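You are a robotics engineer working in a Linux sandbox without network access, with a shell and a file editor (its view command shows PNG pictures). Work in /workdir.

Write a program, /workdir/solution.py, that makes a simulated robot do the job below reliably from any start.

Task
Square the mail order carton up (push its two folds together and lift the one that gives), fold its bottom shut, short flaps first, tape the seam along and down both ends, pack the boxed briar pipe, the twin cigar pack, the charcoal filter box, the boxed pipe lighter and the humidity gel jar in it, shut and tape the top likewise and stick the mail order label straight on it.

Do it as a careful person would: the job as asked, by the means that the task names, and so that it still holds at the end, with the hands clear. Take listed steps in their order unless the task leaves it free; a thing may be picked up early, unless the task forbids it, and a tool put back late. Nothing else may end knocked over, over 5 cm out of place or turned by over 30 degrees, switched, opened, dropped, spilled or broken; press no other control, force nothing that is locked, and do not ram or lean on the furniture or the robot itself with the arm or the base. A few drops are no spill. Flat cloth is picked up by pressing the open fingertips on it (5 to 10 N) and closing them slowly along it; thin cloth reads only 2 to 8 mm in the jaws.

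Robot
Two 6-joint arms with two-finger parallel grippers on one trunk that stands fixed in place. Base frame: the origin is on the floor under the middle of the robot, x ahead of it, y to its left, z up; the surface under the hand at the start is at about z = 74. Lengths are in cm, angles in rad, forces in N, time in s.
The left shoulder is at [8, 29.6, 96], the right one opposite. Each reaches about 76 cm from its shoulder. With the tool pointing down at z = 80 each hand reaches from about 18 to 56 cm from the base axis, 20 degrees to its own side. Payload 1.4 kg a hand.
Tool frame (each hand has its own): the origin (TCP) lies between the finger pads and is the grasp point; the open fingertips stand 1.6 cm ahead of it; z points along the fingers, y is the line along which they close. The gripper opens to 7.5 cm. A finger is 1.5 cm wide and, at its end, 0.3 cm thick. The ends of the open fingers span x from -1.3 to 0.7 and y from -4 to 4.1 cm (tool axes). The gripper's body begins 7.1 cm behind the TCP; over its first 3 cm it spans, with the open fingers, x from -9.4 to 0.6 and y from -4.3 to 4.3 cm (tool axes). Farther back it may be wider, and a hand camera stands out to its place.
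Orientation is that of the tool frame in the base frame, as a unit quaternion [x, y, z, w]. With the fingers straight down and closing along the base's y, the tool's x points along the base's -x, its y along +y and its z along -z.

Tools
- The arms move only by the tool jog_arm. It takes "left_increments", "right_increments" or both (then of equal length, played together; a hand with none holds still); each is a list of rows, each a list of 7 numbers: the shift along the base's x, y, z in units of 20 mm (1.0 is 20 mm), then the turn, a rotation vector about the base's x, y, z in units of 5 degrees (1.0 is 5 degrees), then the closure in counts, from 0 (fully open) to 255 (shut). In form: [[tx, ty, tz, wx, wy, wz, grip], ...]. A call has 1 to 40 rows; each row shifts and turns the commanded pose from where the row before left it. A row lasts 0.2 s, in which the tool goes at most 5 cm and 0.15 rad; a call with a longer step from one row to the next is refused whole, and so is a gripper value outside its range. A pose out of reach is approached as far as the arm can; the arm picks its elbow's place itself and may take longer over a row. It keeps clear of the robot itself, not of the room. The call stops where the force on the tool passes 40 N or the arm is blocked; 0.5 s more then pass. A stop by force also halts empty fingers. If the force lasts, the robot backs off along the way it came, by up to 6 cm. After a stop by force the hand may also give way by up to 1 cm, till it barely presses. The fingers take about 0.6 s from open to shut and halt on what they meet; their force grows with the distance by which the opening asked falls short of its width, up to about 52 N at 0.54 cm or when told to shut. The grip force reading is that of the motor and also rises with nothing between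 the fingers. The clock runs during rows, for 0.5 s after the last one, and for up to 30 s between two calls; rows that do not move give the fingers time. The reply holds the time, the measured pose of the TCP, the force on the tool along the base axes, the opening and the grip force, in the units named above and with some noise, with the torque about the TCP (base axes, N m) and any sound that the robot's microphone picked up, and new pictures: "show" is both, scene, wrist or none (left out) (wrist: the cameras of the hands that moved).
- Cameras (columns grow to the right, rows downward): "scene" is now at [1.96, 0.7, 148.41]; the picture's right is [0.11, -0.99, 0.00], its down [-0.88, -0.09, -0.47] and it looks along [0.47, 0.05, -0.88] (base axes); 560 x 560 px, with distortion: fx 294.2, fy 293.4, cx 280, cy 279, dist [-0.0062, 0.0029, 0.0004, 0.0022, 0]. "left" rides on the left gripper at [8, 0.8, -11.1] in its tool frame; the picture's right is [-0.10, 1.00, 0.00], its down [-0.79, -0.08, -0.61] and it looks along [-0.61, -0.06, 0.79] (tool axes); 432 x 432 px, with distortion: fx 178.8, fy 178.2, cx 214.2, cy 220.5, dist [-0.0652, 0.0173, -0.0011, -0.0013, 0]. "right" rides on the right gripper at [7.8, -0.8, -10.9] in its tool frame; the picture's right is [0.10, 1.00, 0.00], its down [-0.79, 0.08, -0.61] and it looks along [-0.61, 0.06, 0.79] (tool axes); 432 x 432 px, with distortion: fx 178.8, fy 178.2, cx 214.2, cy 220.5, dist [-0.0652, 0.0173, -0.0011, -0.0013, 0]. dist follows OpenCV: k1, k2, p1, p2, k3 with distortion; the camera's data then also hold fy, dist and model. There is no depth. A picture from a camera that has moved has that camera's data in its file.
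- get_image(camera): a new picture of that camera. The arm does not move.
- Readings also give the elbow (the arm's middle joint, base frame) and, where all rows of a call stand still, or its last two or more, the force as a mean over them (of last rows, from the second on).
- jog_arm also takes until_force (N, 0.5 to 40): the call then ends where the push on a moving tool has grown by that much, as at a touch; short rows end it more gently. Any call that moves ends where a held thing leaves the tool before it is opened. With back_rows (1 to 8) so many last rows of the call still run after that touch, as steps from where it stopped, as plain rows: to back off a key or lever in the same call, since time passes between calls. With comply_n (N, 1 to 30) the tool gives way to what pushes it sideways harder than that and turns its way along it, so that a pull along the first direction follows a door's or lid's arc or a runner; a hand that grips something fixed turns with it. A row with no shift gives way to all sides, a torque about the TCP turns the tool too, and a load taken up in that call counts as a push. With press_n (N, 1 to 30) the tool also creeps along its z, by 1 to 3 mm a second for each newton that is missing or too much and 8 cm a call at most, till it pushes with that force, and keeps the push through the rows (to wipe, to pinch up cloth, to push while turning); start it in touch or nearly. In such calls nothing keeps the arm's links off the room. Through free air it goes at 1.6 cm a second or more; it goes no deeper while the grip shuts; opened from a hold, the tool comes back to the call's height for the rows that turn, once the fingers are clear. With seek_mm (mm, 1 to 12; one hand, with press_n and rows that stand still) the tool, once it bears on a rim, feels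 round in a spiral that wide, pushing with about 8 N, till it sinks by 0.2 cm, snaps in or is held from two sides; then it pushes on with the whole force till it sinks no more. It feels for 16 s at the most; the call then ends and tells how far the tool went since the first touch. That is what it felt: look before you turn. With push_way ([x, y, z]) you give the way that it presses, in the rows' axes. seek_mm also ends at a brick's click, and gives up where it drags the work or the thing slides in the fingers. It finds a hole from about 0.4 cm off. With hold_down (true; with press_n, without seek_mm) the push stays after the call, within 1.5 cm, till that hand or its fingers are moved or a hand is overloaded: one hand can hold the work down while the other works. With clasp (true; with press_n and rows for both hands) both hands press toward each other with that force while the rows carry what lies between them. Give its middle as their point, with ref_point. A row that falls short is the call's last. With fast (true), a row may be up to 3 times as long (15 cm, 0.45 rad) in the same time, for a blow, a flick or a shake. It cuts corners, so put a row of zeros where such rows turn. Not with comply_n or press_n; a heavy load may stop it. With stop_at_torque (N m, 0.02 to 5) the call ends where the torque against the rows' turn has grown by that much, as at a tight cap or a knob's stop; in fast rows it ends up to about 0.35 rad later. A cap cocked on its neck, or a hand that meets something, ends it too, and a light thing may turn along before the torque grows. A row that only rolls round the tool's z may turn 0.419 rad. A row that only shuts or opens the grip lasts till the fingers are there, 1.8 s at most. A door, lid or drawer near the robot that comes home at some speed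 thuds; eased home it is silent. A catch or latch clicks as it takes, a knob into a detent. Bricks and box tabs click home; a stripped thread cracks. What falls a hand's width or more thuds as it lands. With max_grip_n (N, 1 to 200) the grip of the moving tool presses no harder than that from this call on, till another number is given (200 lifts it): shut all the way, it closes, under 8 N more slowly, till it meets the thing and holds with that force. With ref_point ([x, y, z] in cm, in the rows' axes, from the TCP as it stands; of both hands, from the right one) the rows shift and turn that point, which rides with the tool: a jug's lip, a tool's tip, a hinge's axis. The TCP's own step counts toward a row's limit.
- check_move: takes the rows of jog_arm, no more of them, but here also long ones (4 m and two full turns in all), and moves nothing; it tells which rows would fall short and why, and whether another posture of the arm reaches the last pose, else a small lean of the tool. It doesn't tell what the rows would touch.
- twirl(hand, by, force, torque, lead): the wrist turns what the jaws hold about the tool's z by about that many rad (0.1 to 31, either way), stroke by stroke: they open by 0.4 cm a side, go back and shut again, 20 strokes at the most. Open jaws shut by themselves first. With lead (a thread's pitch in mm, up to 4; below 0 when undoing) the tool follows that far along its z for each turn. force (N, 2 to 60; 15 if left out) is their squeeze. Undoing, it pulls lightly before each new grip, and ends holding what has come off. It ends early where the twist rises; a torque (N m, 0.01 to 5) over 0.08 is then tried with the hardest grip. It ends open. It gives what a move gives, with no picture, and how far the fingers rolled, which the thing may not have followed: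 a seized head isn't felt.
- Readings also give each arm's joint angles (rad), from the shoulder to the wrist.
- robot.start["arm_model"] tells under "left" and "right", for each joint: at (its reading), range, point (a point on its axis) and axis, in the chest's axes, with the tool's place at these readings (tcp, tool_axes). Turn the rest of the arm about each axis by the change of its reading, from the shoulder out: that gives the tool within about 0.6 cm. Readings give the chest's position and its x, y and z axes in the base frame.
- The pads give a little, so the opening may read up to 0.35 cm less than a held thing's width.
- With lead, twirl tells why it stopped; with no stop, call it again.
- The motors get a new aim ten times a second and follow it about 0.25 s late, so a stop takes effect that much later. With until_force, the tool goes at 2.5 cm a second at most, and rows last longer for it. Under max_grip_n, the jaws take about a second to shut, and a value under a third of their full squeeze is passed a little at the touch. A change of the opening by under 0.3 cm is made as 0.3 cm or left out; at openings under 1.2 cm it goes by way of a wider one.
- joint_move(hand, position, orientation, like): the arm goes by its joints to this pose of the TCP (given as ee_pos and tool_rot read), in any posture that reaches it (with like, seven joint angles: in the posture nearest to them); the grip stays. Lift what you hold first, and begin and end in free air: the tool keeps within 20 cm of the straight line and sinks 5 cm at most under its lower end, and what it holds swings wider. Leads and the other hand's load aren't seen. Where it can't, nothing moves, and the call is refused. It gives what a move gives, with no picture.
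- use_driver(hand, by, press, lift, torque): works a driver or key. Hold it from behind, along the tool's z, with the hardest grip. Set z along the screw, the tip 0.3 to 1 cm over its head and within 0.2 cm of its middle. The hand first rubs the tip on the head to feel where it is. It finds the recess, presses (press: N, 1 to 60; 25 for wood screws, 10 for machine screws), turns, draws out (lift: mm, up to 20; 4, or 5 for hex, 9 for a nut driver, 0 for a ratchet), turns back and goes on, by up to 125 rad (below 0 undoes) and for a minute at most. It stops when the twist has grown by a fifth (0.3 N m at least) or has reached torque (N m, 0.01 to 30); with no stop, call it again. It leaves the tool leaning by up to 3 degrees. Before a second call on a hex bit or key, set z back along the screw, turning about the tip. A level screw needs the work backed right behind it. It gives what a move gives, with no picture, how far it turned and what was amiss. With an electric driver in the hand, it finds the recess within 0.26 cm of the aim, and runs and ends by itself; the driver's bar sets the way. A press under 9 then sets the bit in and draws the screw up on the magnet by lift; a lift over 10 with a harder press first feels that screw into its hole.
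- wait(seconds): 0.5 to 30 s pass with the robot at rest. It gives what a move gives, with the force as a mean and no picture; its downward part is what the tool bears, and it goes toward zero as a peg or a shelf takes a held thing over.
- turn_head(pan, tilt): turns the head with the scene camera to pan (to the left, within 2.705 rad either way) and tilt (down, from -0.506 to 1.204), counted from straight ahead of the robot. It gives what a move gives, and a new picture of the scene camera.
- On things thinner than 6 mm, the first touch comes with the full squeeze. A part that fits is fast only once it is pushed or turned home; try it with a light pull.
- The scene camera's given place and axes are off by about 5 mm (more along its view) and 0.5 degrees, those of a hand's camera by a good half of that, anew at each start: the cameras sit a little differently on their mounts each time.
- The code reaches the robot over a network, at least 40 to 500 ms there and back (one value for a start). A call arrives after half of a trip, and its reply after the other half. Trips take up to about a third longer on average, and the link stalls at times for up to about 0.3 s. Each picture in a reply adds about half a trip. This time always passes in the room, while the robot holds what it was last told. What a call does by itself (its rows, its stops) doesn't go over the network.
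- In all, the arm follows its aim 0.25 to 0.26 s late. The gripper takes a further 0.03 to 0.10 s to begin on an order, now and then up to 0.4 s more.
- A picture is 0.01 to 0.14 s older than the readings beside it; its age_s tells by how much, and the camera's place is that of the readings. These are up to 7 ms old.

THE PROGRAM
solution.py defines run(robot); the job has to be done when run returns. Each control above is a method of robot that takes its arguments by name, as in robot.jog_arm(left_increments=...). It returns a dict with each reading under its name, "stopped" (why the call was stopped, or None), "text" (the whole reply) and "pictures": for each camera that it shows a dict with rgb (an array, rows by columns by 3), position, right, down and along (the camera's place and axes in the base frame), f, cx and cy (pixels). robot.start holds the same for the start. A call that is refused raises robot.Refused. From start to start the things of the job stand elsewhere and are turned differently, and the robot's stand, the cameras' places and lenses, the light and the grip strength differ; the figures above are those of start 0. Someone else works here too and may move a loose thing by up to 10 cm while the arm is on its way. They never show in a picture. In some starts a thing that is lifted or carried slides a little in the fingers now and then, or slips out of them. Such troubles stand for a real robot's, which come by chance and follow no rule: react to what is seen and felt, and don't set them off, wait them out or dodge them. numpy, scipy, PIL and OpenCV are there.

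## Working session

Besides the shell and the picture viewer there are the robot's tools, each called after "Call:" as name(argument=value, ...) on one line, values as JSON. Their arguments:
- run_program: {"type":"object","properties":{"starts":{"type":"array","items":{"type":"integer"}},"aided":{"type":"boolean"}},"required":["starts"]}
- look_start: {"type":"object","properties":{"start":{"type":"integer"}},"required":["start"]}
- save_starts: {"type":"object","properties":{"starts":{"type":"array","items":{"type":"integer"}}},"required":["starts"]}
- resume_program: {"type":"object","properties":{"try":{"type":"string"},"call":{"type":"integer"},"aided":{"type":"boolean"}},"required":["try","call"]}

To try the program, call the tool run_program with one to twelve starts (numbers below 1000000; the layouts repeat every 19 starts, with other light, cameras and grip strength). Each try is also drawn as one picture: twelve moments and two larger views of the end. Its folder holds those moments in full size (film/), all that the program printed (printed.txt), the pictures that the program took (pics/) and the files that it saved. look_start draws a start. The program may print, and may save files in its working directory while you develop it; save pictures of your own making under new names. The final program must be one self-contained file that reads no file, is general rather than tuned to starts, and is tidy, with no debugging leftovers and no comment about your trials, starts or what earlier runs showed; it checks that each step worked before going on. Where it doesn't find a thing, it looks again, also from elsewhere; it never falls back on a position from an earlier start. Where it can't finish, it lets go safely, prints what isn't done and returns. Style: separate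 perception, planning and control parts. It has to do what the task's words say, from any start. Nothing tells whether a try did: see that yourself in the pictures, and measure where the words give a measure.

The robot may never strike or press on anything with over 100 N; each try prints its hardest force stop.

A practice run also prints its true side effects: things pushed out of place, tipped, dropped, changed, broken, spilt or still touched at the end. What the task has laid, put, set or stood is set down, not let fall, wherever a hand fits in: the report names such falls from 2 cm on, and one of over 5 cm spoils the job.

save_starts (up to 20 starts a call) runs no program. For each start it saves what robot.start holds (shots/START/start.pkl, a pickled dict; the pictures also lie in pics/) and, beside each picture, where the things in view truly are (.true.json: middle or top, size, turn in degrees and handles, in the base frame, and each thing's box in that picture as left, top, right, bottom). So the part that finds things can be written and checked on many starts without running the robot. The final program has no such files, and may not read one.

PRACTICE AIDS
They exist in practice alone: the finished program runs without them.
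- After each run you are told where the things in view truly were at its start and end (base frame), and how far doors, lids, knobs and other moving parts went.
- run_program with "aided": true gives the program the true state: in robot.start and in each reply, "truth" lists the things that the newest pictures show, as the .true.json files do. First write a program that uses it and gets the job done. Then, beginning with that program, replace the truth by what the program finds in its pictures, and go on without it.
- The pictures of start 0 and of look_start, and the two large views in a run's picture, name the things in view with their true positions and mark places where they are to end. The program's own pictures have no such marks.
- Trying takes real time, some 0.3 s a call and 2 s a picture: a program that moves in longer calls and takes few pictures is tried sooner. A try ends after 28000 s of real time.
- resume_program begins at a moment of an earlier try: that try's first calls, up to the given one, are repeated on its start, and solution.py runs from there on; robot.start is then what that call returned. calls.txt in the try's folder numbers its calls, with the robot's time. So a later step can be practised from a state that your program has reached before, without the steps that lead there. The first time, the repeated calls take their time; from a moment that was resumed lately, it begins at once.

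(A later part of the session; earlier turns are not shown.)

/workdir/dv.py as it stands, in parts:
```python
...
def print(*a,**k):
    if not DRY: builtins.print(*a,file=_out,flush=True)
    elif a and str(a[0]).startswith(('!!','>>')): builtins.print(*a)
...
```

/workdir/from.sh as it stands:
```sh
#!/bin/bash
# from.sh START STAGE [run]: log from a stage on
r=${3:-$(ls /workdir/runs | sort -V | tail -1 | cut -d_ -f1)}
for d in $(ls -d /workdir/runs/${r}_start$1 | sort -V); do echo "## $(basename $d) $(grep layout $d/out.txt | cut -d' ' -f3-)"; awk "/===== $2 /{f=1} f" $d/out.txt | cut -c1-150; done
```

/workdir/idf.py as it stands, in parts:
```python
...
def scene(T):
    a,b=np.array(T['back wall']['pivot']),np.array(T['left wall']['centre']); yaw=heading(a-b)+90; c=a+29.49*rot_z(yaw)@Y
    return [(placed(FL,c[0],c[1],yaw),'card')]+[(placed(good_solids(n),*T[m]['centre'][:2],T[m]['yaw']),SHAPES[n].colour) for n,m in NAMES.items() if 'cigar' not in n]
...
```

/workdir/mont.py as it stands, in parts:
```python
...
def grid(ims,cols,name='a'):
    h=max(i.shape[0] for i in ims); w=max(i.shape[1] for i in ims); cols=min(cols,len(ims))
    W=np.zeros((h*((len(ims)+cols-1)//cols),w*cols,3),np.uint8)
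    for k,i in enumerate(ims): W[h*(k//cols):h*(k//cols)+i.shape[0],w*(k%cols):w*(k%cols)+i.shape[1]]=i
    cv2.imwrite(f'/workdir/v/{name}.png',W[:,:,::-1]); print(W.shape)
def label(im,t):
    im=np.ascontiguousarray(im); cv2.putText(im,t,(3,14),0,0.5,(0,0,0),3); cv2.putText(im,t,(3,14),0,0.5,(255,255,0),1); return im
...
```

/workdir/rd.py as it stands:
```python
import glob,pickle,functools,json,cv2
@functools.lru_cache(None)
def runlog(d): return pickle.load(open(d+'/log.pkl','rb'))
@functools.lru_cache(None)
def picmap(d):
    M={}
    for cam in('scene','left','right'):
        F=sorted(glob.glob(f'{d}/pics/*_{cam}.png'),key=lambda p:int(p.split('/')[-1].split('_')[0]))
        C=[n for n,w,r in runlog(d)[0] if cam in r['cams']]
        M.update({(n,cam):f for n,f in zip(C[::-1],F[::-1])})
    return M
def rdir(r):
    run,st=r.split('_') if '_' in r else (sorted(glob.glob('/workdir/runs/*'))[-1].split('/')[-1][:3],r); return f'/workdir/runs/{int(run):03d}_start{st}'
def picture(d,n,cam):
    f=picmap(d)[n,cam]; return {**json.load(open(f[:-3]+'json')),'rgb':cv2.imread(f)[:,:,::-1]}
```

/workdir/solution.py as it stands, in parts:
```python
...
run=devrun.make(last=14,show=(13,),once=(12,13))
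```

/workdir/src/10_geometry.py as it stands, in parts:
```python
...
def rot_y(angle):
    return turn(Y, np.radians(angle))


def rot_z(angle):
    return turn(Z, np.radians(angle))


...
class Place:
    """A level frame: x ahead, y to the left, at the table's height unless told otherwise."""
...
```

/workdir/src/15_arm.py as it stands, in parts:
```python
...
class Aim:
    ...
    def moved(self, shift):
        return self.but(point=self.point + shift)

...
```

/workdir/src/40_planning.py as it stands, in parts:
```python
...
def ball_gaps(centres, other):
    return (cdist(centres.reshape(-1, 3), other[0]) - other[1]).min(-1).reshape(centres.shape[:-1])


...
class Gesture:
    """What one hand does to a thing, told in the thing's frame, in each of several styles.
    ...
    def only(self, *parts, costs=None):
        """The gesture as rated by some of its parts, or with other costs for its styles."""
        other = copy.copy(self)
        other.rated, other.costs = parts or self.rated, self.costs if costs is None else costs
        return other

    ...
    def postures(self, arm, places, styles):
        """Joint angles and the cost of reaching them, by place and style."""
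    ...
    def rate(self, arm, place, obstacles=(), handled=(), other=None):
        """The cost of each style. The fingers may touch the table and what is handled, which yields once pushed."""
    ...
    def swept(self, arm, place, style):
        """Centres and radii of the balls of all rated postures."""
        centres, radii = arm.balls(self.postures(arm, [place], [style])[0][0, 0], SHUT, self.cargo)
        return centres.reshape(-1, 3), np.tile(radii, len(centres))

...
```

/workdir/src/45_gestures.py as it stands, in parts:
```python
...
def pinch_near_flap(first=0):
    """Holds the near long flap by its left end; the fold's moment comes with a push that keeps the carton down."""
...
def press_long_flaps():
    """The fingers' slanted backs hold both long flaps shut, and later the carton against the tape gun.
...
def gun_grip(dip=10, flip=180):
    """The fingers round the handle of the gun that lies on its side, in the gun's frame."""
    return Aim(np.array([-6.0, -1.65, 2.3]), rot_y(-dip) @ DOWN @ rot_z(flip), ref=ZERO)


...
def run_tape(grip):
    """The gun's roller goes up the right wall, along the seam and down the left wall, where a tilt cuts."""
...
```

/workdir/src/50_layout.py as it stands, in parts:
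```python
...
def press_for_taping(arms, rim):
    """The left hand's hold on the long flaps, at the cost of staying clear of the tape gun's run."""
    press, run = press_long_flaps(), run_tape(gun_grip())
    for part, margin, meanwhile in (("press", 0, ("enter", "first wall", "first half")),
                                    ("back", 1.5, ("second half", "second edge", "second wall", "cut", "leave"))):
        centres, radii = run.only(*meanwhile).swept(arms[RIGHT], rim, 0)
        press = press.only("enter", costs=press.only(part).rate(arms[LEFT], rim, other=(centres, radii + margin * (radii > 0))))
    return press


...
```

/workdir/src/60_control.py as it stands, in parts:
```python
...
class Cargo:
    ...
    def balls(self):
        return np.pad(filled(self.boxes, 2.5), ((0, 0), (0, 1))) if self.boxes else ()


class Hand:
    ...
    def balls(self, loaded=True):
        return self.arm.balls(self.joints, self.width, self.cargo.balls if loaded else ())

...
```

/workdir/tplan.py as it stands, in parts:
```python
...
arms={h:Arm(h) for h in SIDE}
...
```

View /workdir/v/a.png

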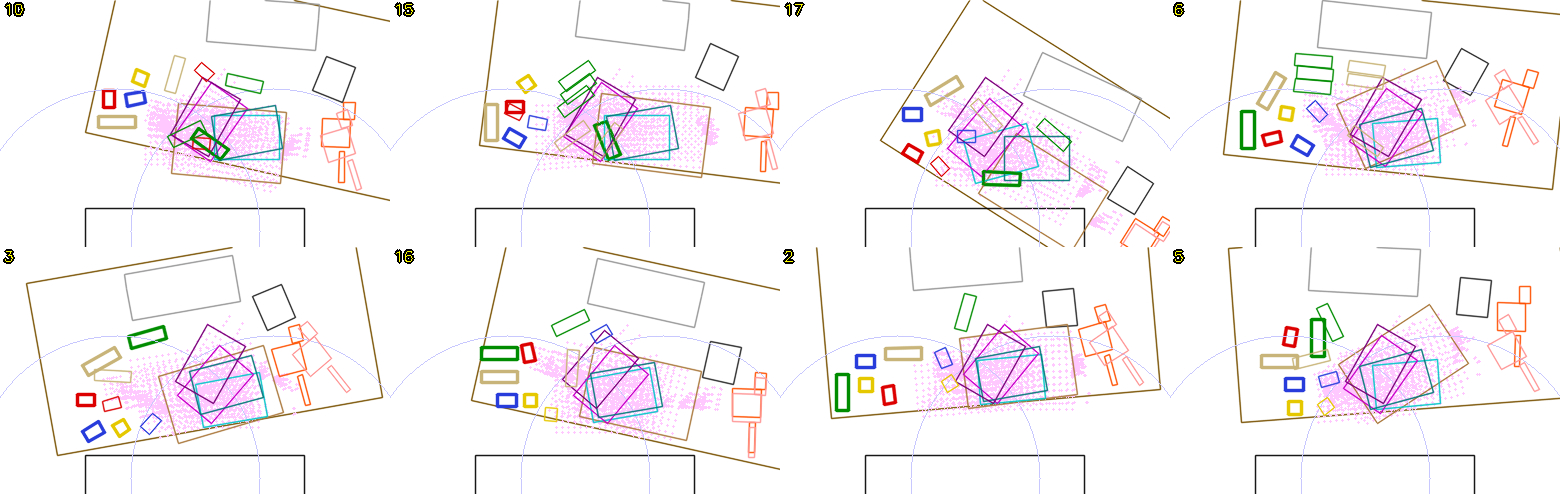

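```bash
cd /workdir; python3 tgap.py 066_2:205 066_5:225 066_14:184 066_13:413; ./from.sh 9 4 066 | sed -n '1,200p' | grep -E 'roll_tape|hold_sh|tape[0-9]|PRINT|SEE|plan|=====' | head -62 | cut -c1-130
```

```text
066_2:205 ['f.2-h36 4.7', 'f.2-h40 4.9', 'elb-h44 4.9'] [0.3  0.99 0.79 1.08 0.9  1.26] [ 1.31  0.11  1.98 -0.34  2.25 -0.79]
066_5:225 ['elb-h44 3.8', 'elb-h40 4.0', 'elb-h50 4.1'] [0.36 0.99 0.77 1.24 0.91 1.39] [ 1.4   0.12  1.98 -0.27  2.44 -0.78]
066_14:184 ['elb-h36 3.4', 'elb-h34 3.9', 'elb-h40 4.1'] [0.34 0.93 0.9  1.12 0.83 1.07] [ 1.45  0.1   1.83 -0.1   2.35 -0.59]
066_13:413 ['elb-h44 4.2', 'elb-h40 4.3', 'elb-h50 4.4'] [0.34 1.23 0.64 1.26 0.93 0.92] [ 1.32  0.21  2.14 -0.66  2.27 -0.74]
(600, 1600, 3)
149 ===== 4 tape the bottom
150   plan fetch_gun226 r 0.0 30
164   plan fetch_gun227 r 0.0 10
171   plan hold_shut230 l 1.2 20 0
173   SEE 1 (42.1,-8.2,53.8) s88 [32 83 42 86] err (-0.2,0.1,0.1)0.3 > (-0.2,0.1,0.1)0.3
174 hold_shut231 L(0.1,-0.1,-0.4)  
175 hold_shut233 L(1.2,-0.5,0.7) nb47 ft4  
176 hold_shut233 L(-0.1,0.4,-1.6) nb78 fb76 nt3 ft-1  
177 hold_shut233 L(0.1,-0.4,-0.7) nb90 fb84  
178 hold_shut233 L(-0.1,-0.7,-0.3) nt5  
178   plan tape250 r 0.0
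181   SEE 1 (38.9,-8.6,46.9) s88 [90 90 89 90] err (2.7,0.1,0.1)3.8 > (-0.2,0.1,0.1)0.3
181   plan tape250 r 0.0
183   SEE 1 (38.9,-8.6,46.9) s88 [90 90 89 90] err (-0.2,0.1,0.1)0.3 > (-0.2,0.1,0.1)0.3
184 roll_tape244 R(-0.6,0.1,-0.2)  
185 roll_tape244 R(-0.9,0.3,-0.5) rip 
186 roll_tape244 R(-0.3,0.1,-0.1)  
187 roll_tape244 R(-0.9,0.1,-0.4) fb90 rrip 
188 tape252 L(-0.2,0.1,-0.9)  
189   SEE 1 (38.8,-8.6,46.8) s88 [90 90 89 90] err (-0.1,0.2,0.1)0.3 > (-0.1,0.2,0.1)0.4
190 roll_tape244 R(-0.4,-0.4,-0.5) rrrrip 
191 roll_tape244 R(-0.2,0.2,0.1) nt3  
192 roll_tape244 L(-2.1,4.6,-11.3) R(1.7,-6.6,1.7) rip 
193 roll_tape244 R(2.4,-5.5,0.4)  
194 roll_tape244 R(-0.3,-0.0,-0.2) snap 
195 tape257 L(0.2,-0.3,-0.3)  
199 tape259/put153 R(-0.2,-0.0,-0.0)  
200 tape259/put154  
201 tape259/put155 R(0.4,-0.4,0.2)  
202 tape259/put158  
203 tape259/put159 R(0.4,-0.5,0.1)w6.53 row 1: the arm can't take that pose from this posture; short by 0.0 cm and 0.052 rad 
204 tape259/put159  
205 tape259/put160 R(-0.2,0.1,-0.2)  
207   SEE 1 (42.6,-13.3,50.5) s88 [90 90 89 90] err (-4.3,5.4,0.1)6.9 > (-0.1,0.3,0.1)0.4
207 ===== 5 turn the carton over
207   plan lay_down269 l 0.0 0 0 0
207   plan lay_down269 r 0.2 42 0 0
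210   SEE 1 (42.4,-13.2,50.4) s88 [90 90 89 90] err (-0.1,0.2,0.1)0.4 > (-0.3,0.3,0.1)0.6
216   SEE 1 (40.2,-4.0,30.0) s91L [ 0  1 -1  0] err (0.0,-0.2,0.0)0.3 > (0.1,0.1,0.0)0.1
216   plan stand_up122 r 0.1 40 -35
218   SEE 1 (40.2,-4.0,30.1) s91L [ 0  2 -2 -1] err (0.0,0.1,0.0)0.2 > (0.0,0.1,0.0)0.1
227   SEE 1 (33.2,-0.3,17.3) s91 [ 1  2  0 -1] err (1.1,0.0,0.0)1.3 > (-0.0,0.0,0.0)0.1
227 ===== 6 pack the cigar pack
227   plan pack283 l 0.2 -20 0 0 0
234   plan pack284 l 0.0 -20 0 0 0
236   SEE 1 (33.2,-0.3,17.3) s91 [ 1  2  0 -1] err (-0.0,0.0,0.0)0.1 > (-0.0,0.0,0.0)0.1
245   SEE 1 (33.2,-0.3,17.3) s91 [ 1  2  0 -1] err (-0.0,0.0,0.0)0.1 > (-0.0,0.0,0.0)0.1
245 ===== 7 pack the pipe box
245   plan pack283 l 0.2 -20 0 0 0
252   plan pack284 l 0.0 -20 0 0 0
254   SEE 1 (33.2,-0.2,17.3) s91 [ 1  1  0 -1] err (-0.0,0.0,0.0)0.1 > (-0.0,0.1,0.0)0.1
263   SEE 1 (33.2,-0.3,17.3) s91 [ 1  2  0 -1] err (-0.1,0.1,0.0)0.1 > (-0.0,0.0,0.0)0.1
263 ===== 8 pack the gel jar
263   plan pack283 l 0.4 -42 0 0 300
270   plan pack284 l 0.0 -42 0 0 300
272   SEE 1 (33.2,-0.3,17.3) s91 [ 1  2  0 -1] err (-0.0,0.0,0.0)0.1 > (-0.0,0.0,0.0)0.1
281   SEE 1 (33.2,-0.3,17.3) s91 [ 1  2  0 -1] err (-0.0,0.0,0.0)0.1 > (-0.0,0.0,0.0)0.1
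281 ===== 9 pack the filter box
281   plan pack283 l 0.1 -10 0 0 0
288   plan pack284 l 0.0 -10 0 0 0
290   SEE 1 (33.2,-0.3,17.3) s91 [ 1  2  0 -1] err (-0.0,0.0,0.0)0.1 > (-0.0,0.0,0.0)0.1
299   SEE 1 (33.2,-0.3,17.3) s91 [ 1  2  0 -1] err (-0.0,0.0,0.0)0.1 > (-0.0,0.0,0.0)0.1
```

View /workdir/v/a.png

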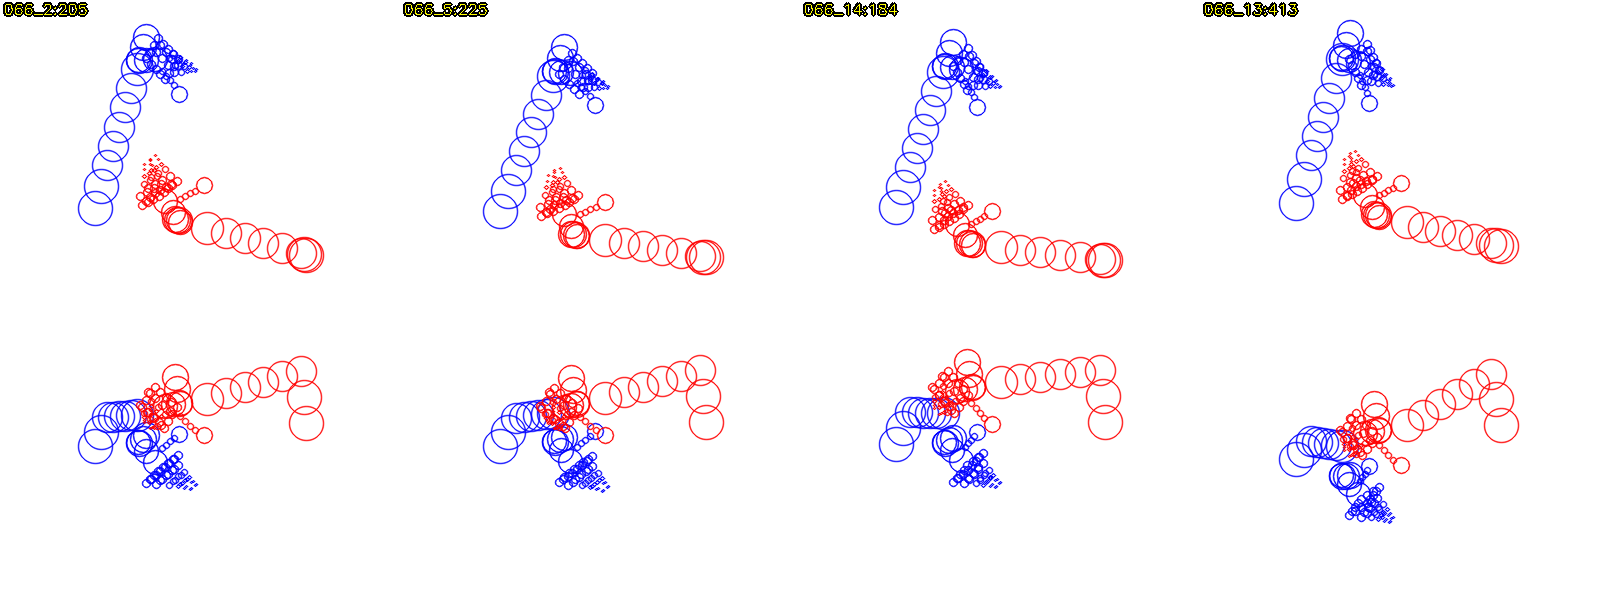

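```bash
cd /workdir; export OMP_NUM_THREADS=1; cat > t8.py <<'E'
from tplan import *
def steady():
    def build(tilt, toward, roll):
        axes = rot_z(toward) @ rot_y(tilt) @ DOWN @ rot_z(roll)
        aim = Aim(np.array([3.0, 0, 0.6]), axes)
        return {"enter": [aim.moved(4*Z)], "press": [aim, aim.but(force=-20*Z)]}
    return Gesture(LEFT, build, tilt=(34,20,45), toward=(0,20,40,60,-20), roll=(180,150,210,120,240,90,270,0))
G=steady(); run=run_tape(gun_grip())
ch=lambda c:'#' if c>3 else '+' if c>=.95 else str(int(c*10))
for H in(18.6,10.3):
  print('H',H,'run | gap of steady | press | pinch   y=0..-20')
  for yaw in(45,50,55,60,65,70):
    print('yaw',yaw)
    for x in range(48,35,-2):
        rows=['','','','']
        for y in range(0,-21,-2):
            p=Place(x,y,yaw,74+H); rows[0]+=ch(run.rate(arms[RIGHT],p,TRUNK)[0])
            sw=run.only("second edge","second wall","cut","leave").swept(arms[RIGHT],p,0)
            q,re=G.postures(arms[LEFT],[p],range(len(G.ways))); ok=np.flatnonzero(re[0]<.3)
            if len(ok):
                c,r=arms[LEFT].balls(q[0,ok,-1],0); g=(ball_gaps(c[:,:12],sw)-r[:12]).min(-1).max(); rows[1]+='-' if g<0 else '*' if g>=10 else str(int(g))
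            else: rows[1]+='#'
            rows[2]+=ch(press_long_flaps().only('enter','press').rate(arms[LEFT],p,TRUNK).min())
            rows[3]+=ch(pinch_near_flap().only('rest','leave').rate(arms[LEFT],p.sub(2.1,-2.4,10),TRUNK).min())
        print(x,' | '.join(rows))
E
time python3 t8.py
```

```text
H 18.6 run | gap of steady | press | pinch   y=0..-20
yaw 45
48 00000000000 | ----------- | 1111135#### | 00000000000
46 00000000000 | ------001-- | 00011113+## | 00000000000
44 00000000000 | -----011220 | 0000011125# | 00000000000
42 00000000000 | ----0112222 | 00000001114 | 00000000000
40 00000000000 | ---02343323 | 00000000111 | 00000000000
38 6+++++++++7 | ---12456643 | 00000000011 | 10000000000
36 +########## | --013456666 | 00000000001 | 21000000000
yaw 50
48 00000000000 | ----01122-- | 00111124### | 00000000000
46 00000000000 | --00112222- | 000001113+# | 00000000000
44 00000000000 | -0123322333 | 00000001128 | 00000000000
42 00000000000 | -0134566433 | 00000000112 | 00000000000
40 55443222200 | -0234666663 | 00000000012 | 00000000000
38 +++++++++90 | 01245666665 | 00000000001 | 10000000000
36 #########+2 | 12346666667 | 00000000000 | 21000000000
yaw 55
48 00000000024 | -012223333- | 000011114## | 00000000000
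46 00000000013 | 12356443333 | 0000001113+ | 00000000000
44 00000000013 | 12456666533 | 00000001223 | 00000000000
42 00000000013 | 13456666663 | 00000000025 | 00000000000
40 +++88884013 | 23566666776 | 00000000002 | 00000000000
38 #######+302 | 34567887777 | 00000000000 | 10000000000
36 ########667 | 35667888877 | 00000000001 | 10000000000
yaw 60
48 2111224+### | 35666653333 | 0000011235# | 00000000000
46 0000000025+ | 35666665633 | 00000001467 | 00000000000
44 00000000258 | 45666667763 | 0000000013+ | 00000000000
42 1000000025+ | 46678777776 | 00000000003 | 00000000000
40 ++++++1024+ | 56778887777 | 00000000012 | 00000000000
38 ######+2357 | 57788899977 | 00000000013 | 00000000000
36 ######++++7 | 67888999997 | 00000000001 | 00000000000
yaw 65
48 ########### | 66666776333 | 00000002+++ | 00000000000
46 2222338+### | 66667777663 | 0000000015+ | 00000000000
44 000000147+# | 67888777776 | 00000001124 | 00000000000
42 000000147++ | 67888997777 | 00000000145 | 00000000000
40 ++++50136++ | 78889999977 | 00000000014 | 00000000000
38 ####++++8++ | 788999*9997 | 00000000001 | 00000000000
36 ########99+ | 889*****999 | 00000000011 | 00000000000
yaw 70
48 ########### | 77877777663 | 000001123++ | 00000000000
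46 ########### | 88889777766 | 0000001356+ | 00000000000
44 333347+#### | 88899997777 | 0000000028+ | 00000000000
42 00001368+## | 88999999977 | 00000000115 | 00000000000
40 ++812468++# | 89*****9997 | 00000000123 | 00000000000
38 ##+++++++++ | 99******999 | 00000001234 | 00000000000
36 ######++++# | 9*********9 | 00000112356 | 00000000000
H 10.3 run | gap of steady | press | pinch   y=0..-20
yaw 45
48 00000000001 | -------011- | 0000001114# | 00000000000
46 00000000002 | -----001122 | 00000001113 | 10000000000
44 55555555569 | ----1112222 | 00000000011 | +++++++++++
42 ########### | ----1234333 | 00000000001 | ###########
40 ########### | ---01245665 | 00000000000 | ###########
38 ########### | --012346666 | 00000000000 | ###########
36 ########### | -0123456666 | 00000000000 | ###########
yaw 50
48 00000000027 | -0001122222 | 00000001114 | 00000000000
46 4444444458+ | --013434333 | 00000000011 | 54444444444
44 +++++++++++ | --023566543 | 00000000001 | #++++++++++
42 ########### | -0124566665 | 00000000000 | ###########
40 ########### | 01234666666 | 00000000000 | ###########
38 ########### | 01345667767 | 00000000000 | ###########
36 ########### | 13456778887 | 00000000000 | ###########
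yaw 55
48 111111126++ | 01345654433 | 00000000112 | 00000000000
46 55555568+++ | 02346666653 | 00000000012 | +++++++++++
44 ++++++++++# | 12356666666 | 00000000000 | ###########
42 ########### | 13456766777 | 00000000000 | ###########
40 ########### | 34567888877 | 00000000000 | ###########
38 ########### | 35677888897 | 00000000000 | ###########
36 ########### | 45678889999 | 00000000000 | ###########
yaw 60
48 4444447++## | 34666666763 | 00000000026 | 22222222222
46 555556+++## | 35666667776 | 00000000001 | +++++++++++
44 ++++++++### | 45678887777 | 00000000000 | ###########
42 ########### | 56778889977 | 00000000001 | ###########
40 ########### | 57788899997 | 00000000000 | ###########
38 ########### | 67889999999 | 00000000000 | ###########
36 ########### | 67899*****9 | 00000000000 | ###########
yaw 65
48 55557+++### | 66787777776 | 00000000013 | 43333333333
46 55568++#### | 67888897777 | 00000000112 | +++++++++++
44 ++++++##### | 77889999977 | 00000000002 | ###########
42 ########### | 78899999997 | 00000000000 | ###########
40 ########### | 7899****999 | 00000000000 | ###########
38 ########### | 89********9 | 00000000000 | ###########
36 ########### | 89********* | 00000000011 | ###########
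yaw 70
48 ++9+++##### | 88899997777 | 00000000146 | 33333333333
46 557+++##### | 88999999977 | 00000000013 | +++++++++++
44 +++++###### | 8999***9997 | 00000000011 | ###########
42 ########### | 99******999 | 00000000012 | ###########
40 ########### | 9*********9 | 00000000123 | ###########
38 ########### | *********** | 00000001234 | ###########
36 ########### | *********** | 00000112356 | ###########
real	0m6.059s
user	0m5.953s
sys	0m0.104s
```

```bash
cd /workdir; export OMP_NUM_THREADS=1; sed -i 's/for H in(18.6,10.3)/for H in(10.3,)/; s/range(48,35,-2)/range(54,45,-2)/; s/(45,50,55,60,65,70)/(45,50,55,60,65)/' t8.py; python3 t8.py; ls runs/066_start7 runs/066_start7/film; python3 m.py 180,130,400,350 2 4 066_7:400-470 >/dev/null; grep -E 'stick|=====' runs/066_start7/out.txt | tail -18
```

```text
H 10.3 run | gap of steady | press | pinch   y=0..-20
yaw 45
54 00000000000 | ---------## | 11237###### | 00000000000
52 00000000000 | ----------# | 1111125#### | 00000000000
50 00000000000 | -------00-- | 000111128## | 00000000000
48 00000000001 | -------011- | 0000001114# | 00000000000
46 00000000002 | -----001122 | 00000001113 | 10000000000
yaw 50
54 00000000012 | ------0---- | 111113+#### | 00000000000
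52 00000000003 | -----0111-- | 00011114+## | 00000000000
50 00000000015 | ----011222- | 0000011125# | 00000000000
48 00000000027 | -0001122222 | 00000001114 | 00000000000
46 4444444458+ | --013434333 | 00000000011 | 54444444444
yaw 55
54 11111234+## | --001222--- | 00111125### | 00000000000
52 0000000026+ | -001222223- | 000001113+# | 00000000000
50 0000000038+ | 01123433333 | 0000000112+ | 00000000000
48 111111126++ | 01345654433 | 00000000112 | 00000000000
46 55555568+++ | 02346666653 | 00000000012 | +++++++++++
yaw 60
54 ########### | 112333333-- | 000011126## | 00000000000
52 2222234+### | 3454444333- | 0000001124# | 00000000000
50 00000027+## | 24566665333 | 00000001234 | 00000000000
48 4444447++## | 34666666763 | 00000000026 | 22222222222
46 555556+++## | 35666667776 | 00000000001 | +++++++++++
yaw 65
54 ########### | 5666553333- | 000001235+# | 00000000000
52 ########### | 56666676333 | 0000000257+ | 00000000000
50 333335+#### | 66666777663 | 0000000013+ | 00000000000
48 55557+++### | 66787777776 | 00000000013 | 43333333333
46 55568++#### | 67888897777 | 00000000112 | +++++++++++
runs/066_start7:
calls.txt
ck0_0.pkl
ck10_314.pkl
ck11_332.pkl
ck12_391.pkl
ck13_433.pkl
ck1_19.pkl
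ck2_69.pkl
ck3_89.pkl
ck4_158.pkl
ck5_215.pkl
ck6_236.pkl
ck7_259.pkl
ck8_278.pkl
ck9_296.pkl
film
film.png
log.pkl
out.txt
pics
printed.txt
solution.py

runs/066_start7/film:
00_0s.png
01_223s.png
02_437s.png
03_651s.png
04_740s.png
05_834s.png
06_922s.png
07_983s.png
08_995s.png
09_1001s.png
10_1005s.png
11_1016s.png
433 ===== 13 stick the label on
434   plan stick_labe297 r 1.2 38
438 stick_labe298 R(0.0,-0.1,0.2)  
439 stick_labe299  
440 stick_labe300 R(0.3,0.1,0.8)w0.03  
441 stick_labe301 R(-0.1,0.2,-0.6)  
442   plan stick_labe303 r 0.0 38
445 stick_labe304 R(-0.1,-0.1,0.1)  
446 stick_labe305 R(-0.1,-0.0,-0.3)  
447 stick_labe307 R(0.5,-0.3,0.7)  
449 stick_labe307 R(0.8,-0.5,1.0)  
451 stick_labe307 R(0.1,0.1,0.7)w1.44  
453 stick_labe307 R(-0.4,-0.2,0.0)  
455 stick_labe307 R(-1.1,0.4,0.0)w3.99  
457 stick_labe307 R(-1.3,0.8,-0.0)w7.47  
459 stick_labe309 R(0.1,-0.3,-0.2)  
    P.stage=k; P.say('=====',k,name); [job.attempt(f) if k not in once else f() for f in step]
  File "/workdir/src/80_job.py", line 312, in stick_label
```

View /workdir/runs/066_start7/film.png

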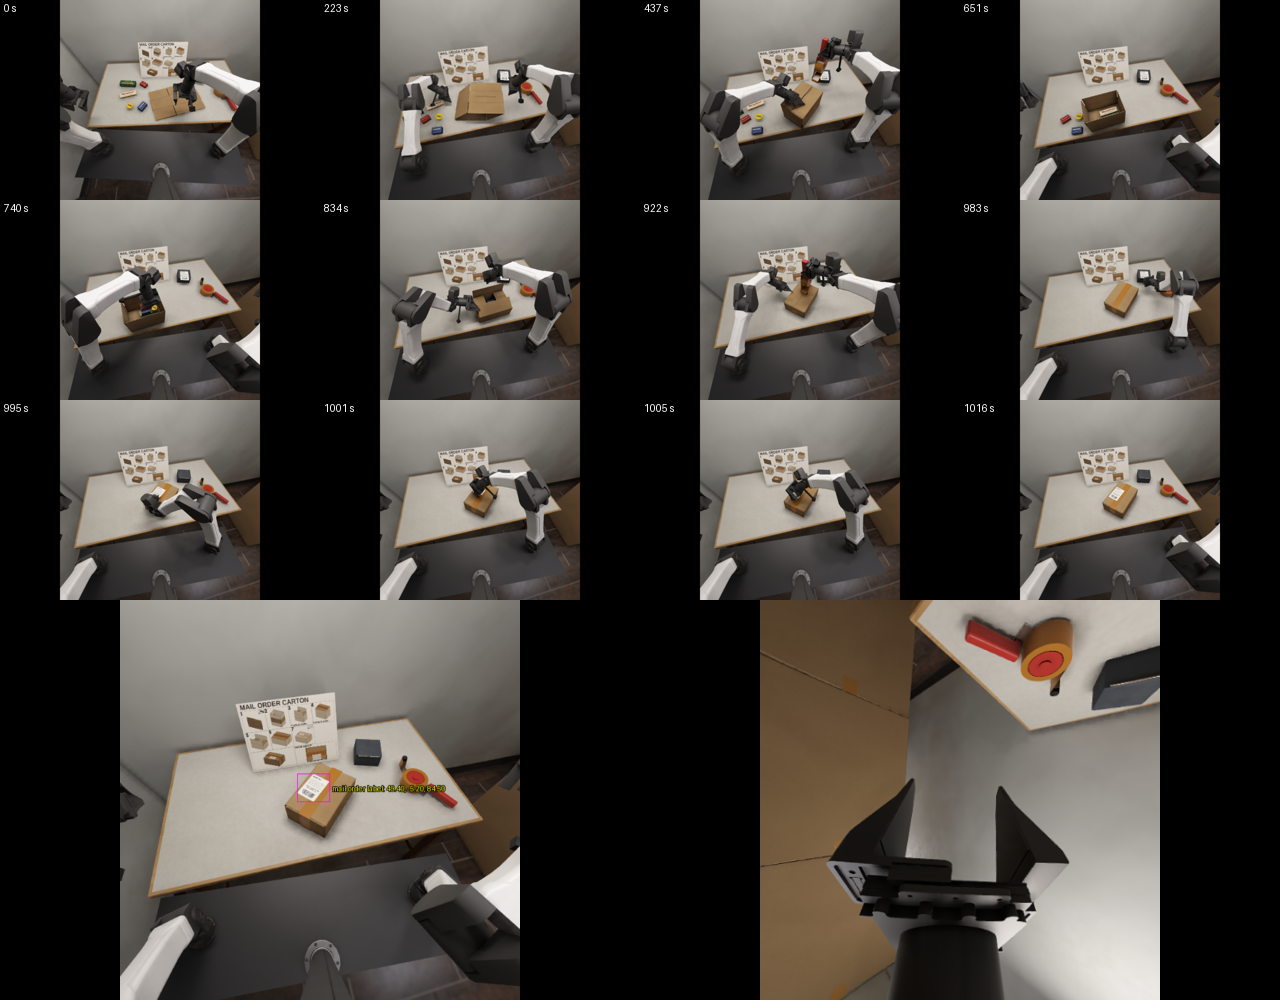

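```bash
cd /workdir; for s in 7 9 18; do ls runs/066_start$s/pics | grep scene | tail -1; done; python3 - <<'E'
import cv2,glob,numpy as np
from mont import grid,label
ims=[]
for s in(7,9,18):
    f=sorted(glob.glob(f'runs/066_start{s}/pics/*scene.png'))[-1]; im=cv2.imread(f)[215:345,220:350,::-1]
    ims.append(label(cv2.resize(im,None,fx=4,fy=4,interpolation=cv2.INTER_CUBIC),str(s)))
grid(ims,3)
E
for s in 7 9 18; do ./from.sh $s 4 066 | grep -E 'roll_tape' | grep -oE '(r*rip|snap|r*snap.*)? *$' | tr '\n' '|'; echo; done
```

```text
489_scene.png
479_scene.png
500_scene.png
(520, 1560, 3)
  |rip |  |rrip |rrrrip |  |rip |snap |  |  |rsnap, rip |  |rrip |rrrrip |  |rsnap, rip |snap |  |
  |rip |  |rrip |rrrrip |  |rip |  |snap |  |rsnap, rip |  |rrip |rrrrip |  |rsnap, rip |rsnap | | |
  |rip |  |rrip |rrrrip |  |rip |snap |  |  |rsnap, rip |  |rrip |rrrrip |  |rsnap, rip |snap |  |
```

View /workdir/v/a.png

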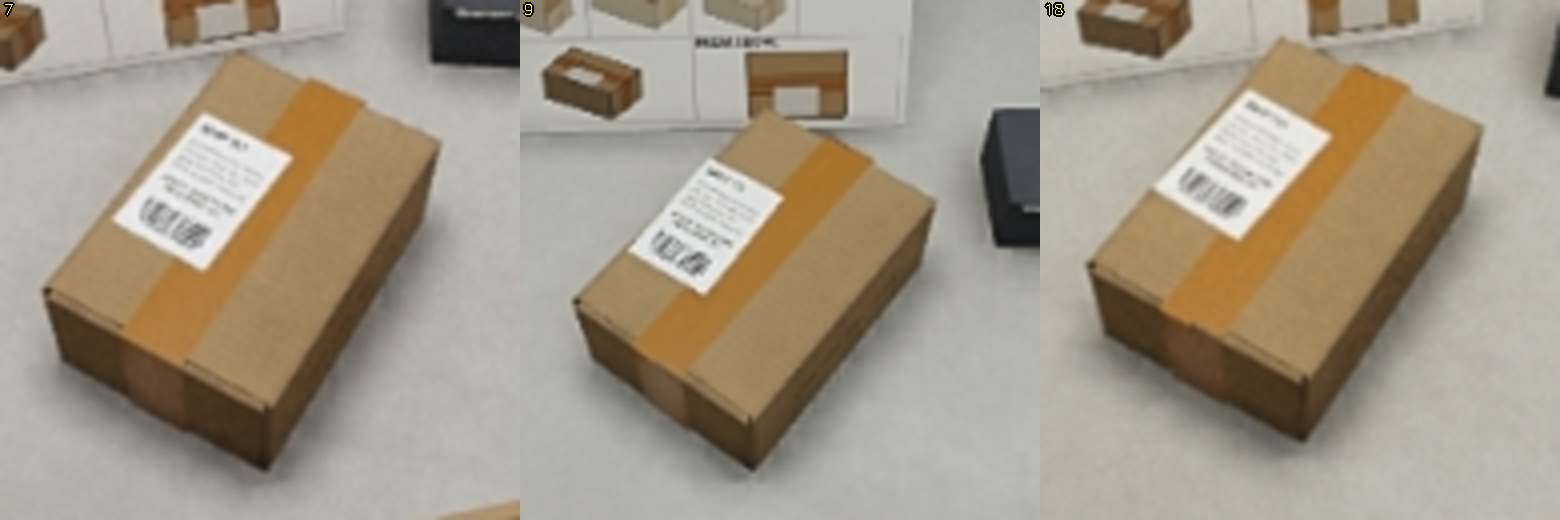

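```bash
cd /workdir; for s in 0 2 5 7 9 11 13 14 18; do f=runs/066_start$s/out.txt; echo "## $s $(grep layout $f | awk '{print $5,$6,$9,$10}')"; grep -A4 -E 'glide' $f | grep -E 'glide|SEE' | cut -c1-64 | sed 's/ err.*//' | tr '\n' ';' ; echo; done; ./from.sh 4 2 066 | head -36 | cut -c1-110
```

```text
## 0 (34.0,-10.0,20.0) (40.0,-10.0,45.0) (42.0,-12.0,15.0) (44.0,-14.0,40.0)
123 glide150 R(-0.5,0.0,0.3) fb5  ;124   SEE 1 (33.0,-9.3,18.6) s87 [-2 -3  3 73];126   SEE 1 (33.2,-9.3,18.7) s87 [-2 -2  4 73];162 glide150 L(0.1,-0.4,0.6)  ;166   SEE 1 (39.7,-10.2,43.8) s88 [32 83 44 84];357 glide150 R(-1.0,0.2,0.6) ft2  ;358   SEE 1 (39.9,-11.5,16.1) s89 [-3 -1 -3 58];360   SEE 1 (40.2,-11.5,14.6) s90 [-3  0  0 58];397 glide150 L(-0.6,-0.5,-0.2)  ;401   SEE 1 (43.4,-14.4,37.4) s91 [31 86 44 86];
## 2 (44.0,-12.0,5.0) (50.0,-6.0,50.0) (46.0,-20.0,5.0) (50.0,-4.0,60.0)
120 glide150 R(-0.2,0.3,0.7) fb3  ;121   SEE 1 (44.0,-10.6,3.5) s88 [ 0 -6  1 73];123   SEE 1 (43.6,-10.6,3.8) s87 [ 0 -6 -1 72];159 glide150 L(0.1,-0.1,0.6)  ;163   SEE 1 (49.6,-6.4,48.3) s89 [32 86 43 86];
## 5 (42.0,-14.0,5.0) (46.0,-8.0,50.0) (44.0,-20.0,10.0) (50.0,-8.0,55.0)
141 glide150 R(0.0,0.3,0.9) lb79 fb5  ;142   SEE 1 (42.0,-12.3,3.5) s88 [ 0 -5  3 74];144   SEE 1 (41.9,-12.5,3.5) s87 [ 0 -4  2 73];179 glide150 L(-0.1,-0.3,0.6)  ;183   SEE 1 (45.5,-8.6,47.3) s89 [32 86 43 86];
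## 7 (38.0,-16.0,5.0) (42.0,-8.0,50.0) (40.0,-16.0,10.0) (50.0,-8.0,55.0)
116 glide150 R(0.0,0.3,0.7) fb4  ;117   SEE 1 (37.8,-14.0,3.7) s88 [ 0 -7  1 74];119   SEE 1 (37.9,-14.5,3.5) s87 [ 1 -6  2 74];154 glide150 L(0.3,-0.3,0.6)  ;158   SEE 1 (41.9,-8.4,47.5) s89 [32 84 42 86];348 glide150 R(-0.4,0.3,0.2) ft4  ;349   SEE 1 (39.3,-15.2,8.9) s90 [-1  0  4 58];351   SEE 1 (39.3,-15.2,9.0) s90 [-1  0  4 58];387 glide150 L(-0.6,-0.2,-0.3)  ;391   SEE 1 (49.7,-8.5,52.2) s90 [33 86 43 86];
## 9 (34.0,-10.0,15.0) (42.0,-8.0,55.0) (42.0,-12.0,15.0) (46.0,-8.0,45.0)
107 glide150 R(-0.5,0.2,0.3) fb5  ;108   SEE 1 (33.1,-9.0,13.9) s87 [-1 -2  4 74];110   SEE 1 (33.2,-9.0,13.9) s87 [-1 -3  4 74];145 glide150 L(0.4,-0.3,0.5)  ;149   SEE 1 (42.1,-8.1,53.8) s88 [32 83 42 85];333 glide150 R(-1.4,0.3,0.3) ft2  ;334   SEE 1 (39.9,-11.6,14.6) s91 [ 0  0  2 58];336   SEE 1 (39.9,-11.6,14.5) s91 [ 0  0  2 58];372 glide150 L(-0.1,-0.5,-0.1)  ;376   SEE 1 (46.0,-8.8,42.4) s92 [33 86 44 83];
## 11 (34.0,-8.0,20.0) (42.0,-8.0,50.0) (40.0,-14.0,15.0) (46.0,-4.0,45.0)
115 glide150 R(-0.4,0.1,0.4) lb79 fb5  ;116   SEE 1 (33.2,-6.7,18.6) s87 [-1 -2  0 74];118   SEE 1 (33.3,-6.6,18.7) s87 [ 0 -2  5 73];153 glide150 L(0.2,-0.2,0.5)  ;157   SEE 1 (42.4,-8.0,49.7) s88 [32 86 42 85];
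## 13 (34.0,-6.0,15.0) (42.0,-8.0,55.0) (44.0,-10.0,15.0) (46.0,-4.0,45.0)
133 glide150 R(0.0,-0.1,0.1) fb5  ;134   SEE 1 (33.6,-4.8,14.1) s87 [-2 -1  3 72];136   SEE 1 (33.6,-4.8,14.1) s87 [-2 -1  5 71];171 glide150 L(0.2,-0.1,0.3)  ;175   SEE 1 (41.7,-7.8,53.8) s88 [32 86 42 85];346 glide150 R(-0.9,0.1,0.0) ft2  ;347   SEE 1 (42.6,-9.3,12.9) s91 [-1  0  1 58];349   SEE 1 (42.6,-9.3,12.7) s91 [-1  0  2 58];384 glide150 L(-0.4,-0.0,-0.2)  ;388   SEE 1 (45.7,-5.1,40.6) s92 [34 86 41 83];
## 14 (40.0,-18.0,0.0) (46.0,-6.0,50.0) (42.0,-24.0,5.0) (50.0,-10.0,55.0)
95 glide150 R(-0.1,0.3,0.6) fb5  ;96   SEE 1 (39.7,-16.5,-1.6) s87 [-2 -5  2 74];98   SEE 1 (39.8,-16.9,-0.5) s88 [-3 -4  2 73];134 glide150 L(0.1,-0.3,0.6)  ;138   SEE 1 (45.4,-6.3,48.4) s89 [32 83 46 85];
## 18 (36.0,-14.0,10.0) (42.0,-8.0,50.0) (38.0,-16.0,10.0) (50.0,-10.0,55.0)
132 glide150 R(-0.4,0.3,0.3) lb91 fb4  ;133   SEE 1 (35.1,-12.9,8.8) s88 [-2 -3  3 74];135   SEE 1 (35.1,-13.0,8.9) s87 [-2 -3  3 74];171 glide150 L(0.1,-0.5,0.6)  ;175   SEE 1 (41.7,-8.3,48.6) s88 [31 83 44 86];359 glide150 R(-1.3,0.5,0.5) ft1  ;360   SEE 1 (36.3,-14.6,6.6) s91 [-6 -2  0 58];362   SEE 1 (36.3,-14.6,6.4) s92 [-5 -2  0 58];398 glide150 L(-0.9,-0.3,-0.2)  ;402   SEE 1 (50.0,-11.1,50.7) s92 [32 86 41 82];
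## 066_start4 (42.0,10.0,0.0) (36.0,-14.0,-5.0) (36.0,-14.0,10.0) (42.0,-8.0,50.0) (40.0,-4.0,30.0) (36.0,0.0,
100 ===== 2 square the carton up
100   plan crack_fold101 l 0.0 0 0 45
100   plan crack_fold101 r 0.0 0 0 35
105   CONFIRM flat carton 1 (37.0,-7.1,-12.9) 
106 crack_fold103 L(0.0,0.0,0.1) R(-0.1,0.1,-0.0)  
107 crack_fold104  
108 crack_fold105 L(-0.0,-0.0,-0.2) R(0.2,1.0,0.3)  
109 crack_fold107 L(-0.7,-3.7,2.1) R(-0.7,4.4,2.3)  
110 crack_fold110 L(-1.3,-4.9,1.7) R(-1.3,6.8,3.4)  
111 crack_fold111 L(-0.5,-1.6,-0.2) R(0.0,2.9,0.2)  
112 square_up91 R(-0.2,1.0,-0.2)  
113 square_up92 L(-0.0,-0.1,-0.3) R(-0.0,0.1,-0.2)  
116   SEE 0 (42.0,10.0,0.0) s48L [0 0 0 0] err (8.8,13.8,5.9)25.1 > (8.8,13.8,5.9)25.1
119   SEE 0 (42.0,10.0,0.0) s48L [0 0 0 0] err (9.6,18.1,5.3)21.2 > (9.6,18.1,5.3)21.2
119 PRINT Trouble: the carton is not as it was left.
120 attempt32/let_go200 R(-0.2,0.0,0.2)  
121   SEE 0 (42.0,10.0,0.0) s48L [0 0 0 0] err (9.6,18.1,5.3)21.2 > (9.6,18.1,5.3)21.2
124   SEE 0 (42.0,10.0,0.0) s48L [0 0 0 0] err (9.6,18.1,5.3)21.2 > (9.6,18.1,5.3)21.2
124 END TROUBLE the carton is not as it was left
125 
```

```bash
cd /workdir; for s in 0 2 5 7 9 11 13 14 18; do f=runs/066_start$s/out.txt; echo "## $s"; grep -E 'crack_fold1(01|05|07|10|11)|square_up91' $f | cut -d' ' -f3- | sed 's/plan crack_fold101//; s/  */ /g' | tr '\n' ';' ; echo; done; for f in runs/06[345]_start*/out.txt; do echo "## $f" | cut -c9-20; grep -E 'crack|square_up' $f | grep -v -E 'plan|go' | cut -d' ' -f3- | sed 's/  */ /g' | tail -n +3 | head -7 | tr '\n' ';' ; echo; done
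```

```text
## 0
 l 0.0 0 0 45; r 0.0 0 0 35;L(-0.1,0.3,-0.0) R(-0.3,1.3,0.0) ;L(-0.0,-0.4,-0.0) R(-0.1,0.6,0.0) ;L(-0.0,-0.5,-0.1) R(-0.3,1.0,0.4) W13 ;R(0.1,-0.2,0.0) W35 ;R(-0.0,1.0,0.9) W111 lt4 ;
## 2
 l 0.0 0 0 45; r 1.1 42 0 25;L(-0.1,-0.1,-0.0) R(-0.6,0.7,-0.3) ;L(0.5,-0.3,0.1) R(0.0,0.4,-0.1) ;L(0.2,-0.5,0.1) R(-0.3,0.7,0.1) ;R(1.1,-1.9,0.5) ;R(0.0,1.4,0.5) W15 ;L(-0.1,-0.2,-0.1) R(0.6,0.2,0.5) W39 ;R(-1.1,-0.1,-1.1) W113 ;
## 5
 l 0.0 0 0 45; r 3.3 42 0 25;L(0.1,0.2,-0.2) R(-0.4,0.8,0.1) ;L(-0.4,-0.2,-0.1) R(0.2,0.6,0.2) ;R(-0.1,1.0,0.1) ;R(1.1,-1.8,0.6) ;L(-0.3,-0.5,-0.1) R(-0.1,1.4,0.7) W16 ;R(0.5,0.0,0.3) W38 ;L(-0.0,-0.1,-0.2) R(-0.9,-0.4,-1.2) W111 ;
## 7
 l 0.0 0 0 38; r 0.3 15 0 25;L(0.1,0.3,-0.1) R(-0.8,1.3,-0.2) ;L(-0.7,-0.5,-0.1) R(0.3,0.2,0.1) ;L(-0.6,-0.8,0.0) R(0.1,0.4,0.0) ;L(-0.5,-0.2,-0.2) R(-0.2,-2.2,-0.3) ;L(-0.6,-0.8,0.0) R(-0.0,0.8,0.0) ;L(-0.5,-0.2,-0.1) R(-0.1,-2.1,-0.3) ;L(-0.7,-1.0,0.1) R(-0.0,1.2,0.4) W14 ;L(-0.4,-0.2,-0.1) R(0.2,-0.2,0.1) W38 ;R(-0.8,-0.5,-0.8) W113 lt3 ;
## 9
 l 0.0 0 0 38; r 0.1 0 0 25;L(-0.2,-0.3,-0.3) R(-0.0,0.7,0.2) ;L(-0.3,-0.6,-0.1) R(0.2,0.8,0.6) W11 ;R(0.3,1.0,0.5) ;L(-0.1,-0.2,-0.3) R(0.2,-0.1,0.0) W35 ;R(0.0,0.5,0.6) W114 lt4 ;
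## 11
 l 4.3 -30 0 38; r 0.4 15 0 25;L(0.4,0.3,-0.2) R(-0.8,0.6,-0.2) ;L(0.9,-0.1,-0.1) R(-0.6,0.6,-0.1) ;R(-1.4,0.8,-0.1) ;L(1.0,0.1,-0.2) R(-0.0,-2.1,-0.4) ;L(0.8,-0.5,-0.1) R(-1.9,0.9,-0.2) ;L(0.8,0.1,-0.2) R(0.1,-2.1,-0.4) ;L(0.8,-0.7,-0.1) R(-2.1,1.4,0.0) W13 ;L(0.8,0.0,-0.2) R(-0.8,-0.5,-0.5) W35 ;L(0.8,0.2,-0.2) R(-0.8,-0.1,-0.6) W114 ;
## 13
 l 0.0 0 0 45; r 0.0 0 0 25;L(-0.1,-0.2,-0.1) R(-0.0,1.0,0.1) ;L(-1.3,-4.1,1.7) R(0.2,4.5,2.0) ;L(-2.0,-5.9,1.7) R(-0.0,7.5,3.2) ;L(-0.9,-1.9,-0.2) R(0.5,2.7,0.3) ;L(-0.7,-1.5,-0.2) R(0.0,1.0,-0.6) ; l 0.0 0 0 45; r 0.1 0 0 25;L(-0.0,0.2,-0.1) R(-0.1,1.3,0.2) ;L(-0.9,-4.0,2.2) R(0.2,4.5,1.9) ;L(-2.0,-5.6,1.6) R(-0.1,7.4,3.2) ;L(-1.2,-2.3,-0.2) R(0.5,2.8,0.2) ;L(-1.0,-1.6,-0.3) R(0.1,1.0,-0.3) ; l 0.0 0 0 45; r 0.2 15 0 25;L(-0.2,-0.0,-0.1) R(-0.6,0.9,-0.0) ;L(-0.1,-0.6,0.1) R(0.4,0.7,0.4) W11 ;L(-0.2,-0.8,0.0) R(0.5,1.0,0.6) ;R(0.4,-0.3,-0.0) W35 ;R(0.3,1.0,0.8) W111 lt3 ;
## 14
 l 0.0 0 0 45; r 0.1 0 0 35;L(-0.4,0.1,-0.1) R(-0.2,1.1,0.1) ;L(-0.2,-0.5,0.1) R(0.3,0.7,0.2) W11 ;R(0.2,1.0,0.7) W14 ;L(0.0,-0.3,-0.1) R(0.2,-0.2,0.0) W36 ;R(0.3,1.2,0.6) W113 lt4 ;
## 18
 l 0.0 0 0 45; r 0.2 0 0 25;L(-0.0,0.4,0.1) R(-0.3,1.3,-0.1) ;L(-0.1,-0.5,0.1) R(0.1,0.5,0.1) ;L(-0.2,-0.7,0.0) R(-0.2,1.0,0.7) W14 ;R(0.1,-0.4,-0.1) W35 ;R(-0.0,1.0,0.7) W112 lt4 ;
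06[345]_star
grep: runs/06[345]_start*/out.txt: No such file or directory
```

```bash
cd /workdir; ./from.sh 0 12 066 | head -24 | cut -c1-120; grep -E 'PRINT|held thing' runs/066_start0/out.txt | cut -c1-140 | head -3; python3 m.py 280,170,520,410 1.6 3 066_0:402-408,404-408r
```

```text
## 066_start0 (42.0,4.0,0.0) (34.0,-10.0,5.0) (34.0,-10.0,20.0) (40.0,-10.0,45.0) (40.0,-4.0,30.0) (34.0,0.0,25.0) (42.0
401 ===== 12 tape the top
402   plan fetch_gun227 r 0.0 10
405   CONFIRM tape gun 0 (44.5,-56.2,23.6) tap(-0.4,0.1,0.6)
407   plan fetch_gun227 r 0.0 10
410   CONFIRM tape gun 0 (44.5,-56.2,23.6) tap(-0.4,0.1,0.6)
412   plan fetch_gun227 r 0.0 10
415   CONFIRM tape gun 0 (44.5,-56.2,23.6) tap(-0.4,0.1,0.6)
417 END TROUBLE the tape gun is not where it was seen
418 
58 stage63/pick144 L(-0.1,0.1,-0.2)w3.31  stopped in row 4 (left hand): the held thing left the tool; the commanded pose is now the measured
58 PRINT Trouble: stopped in row 4 (left hand): the held thing left the tool; the commanded pose is now the measured one.
(768, 1152, 3)
```

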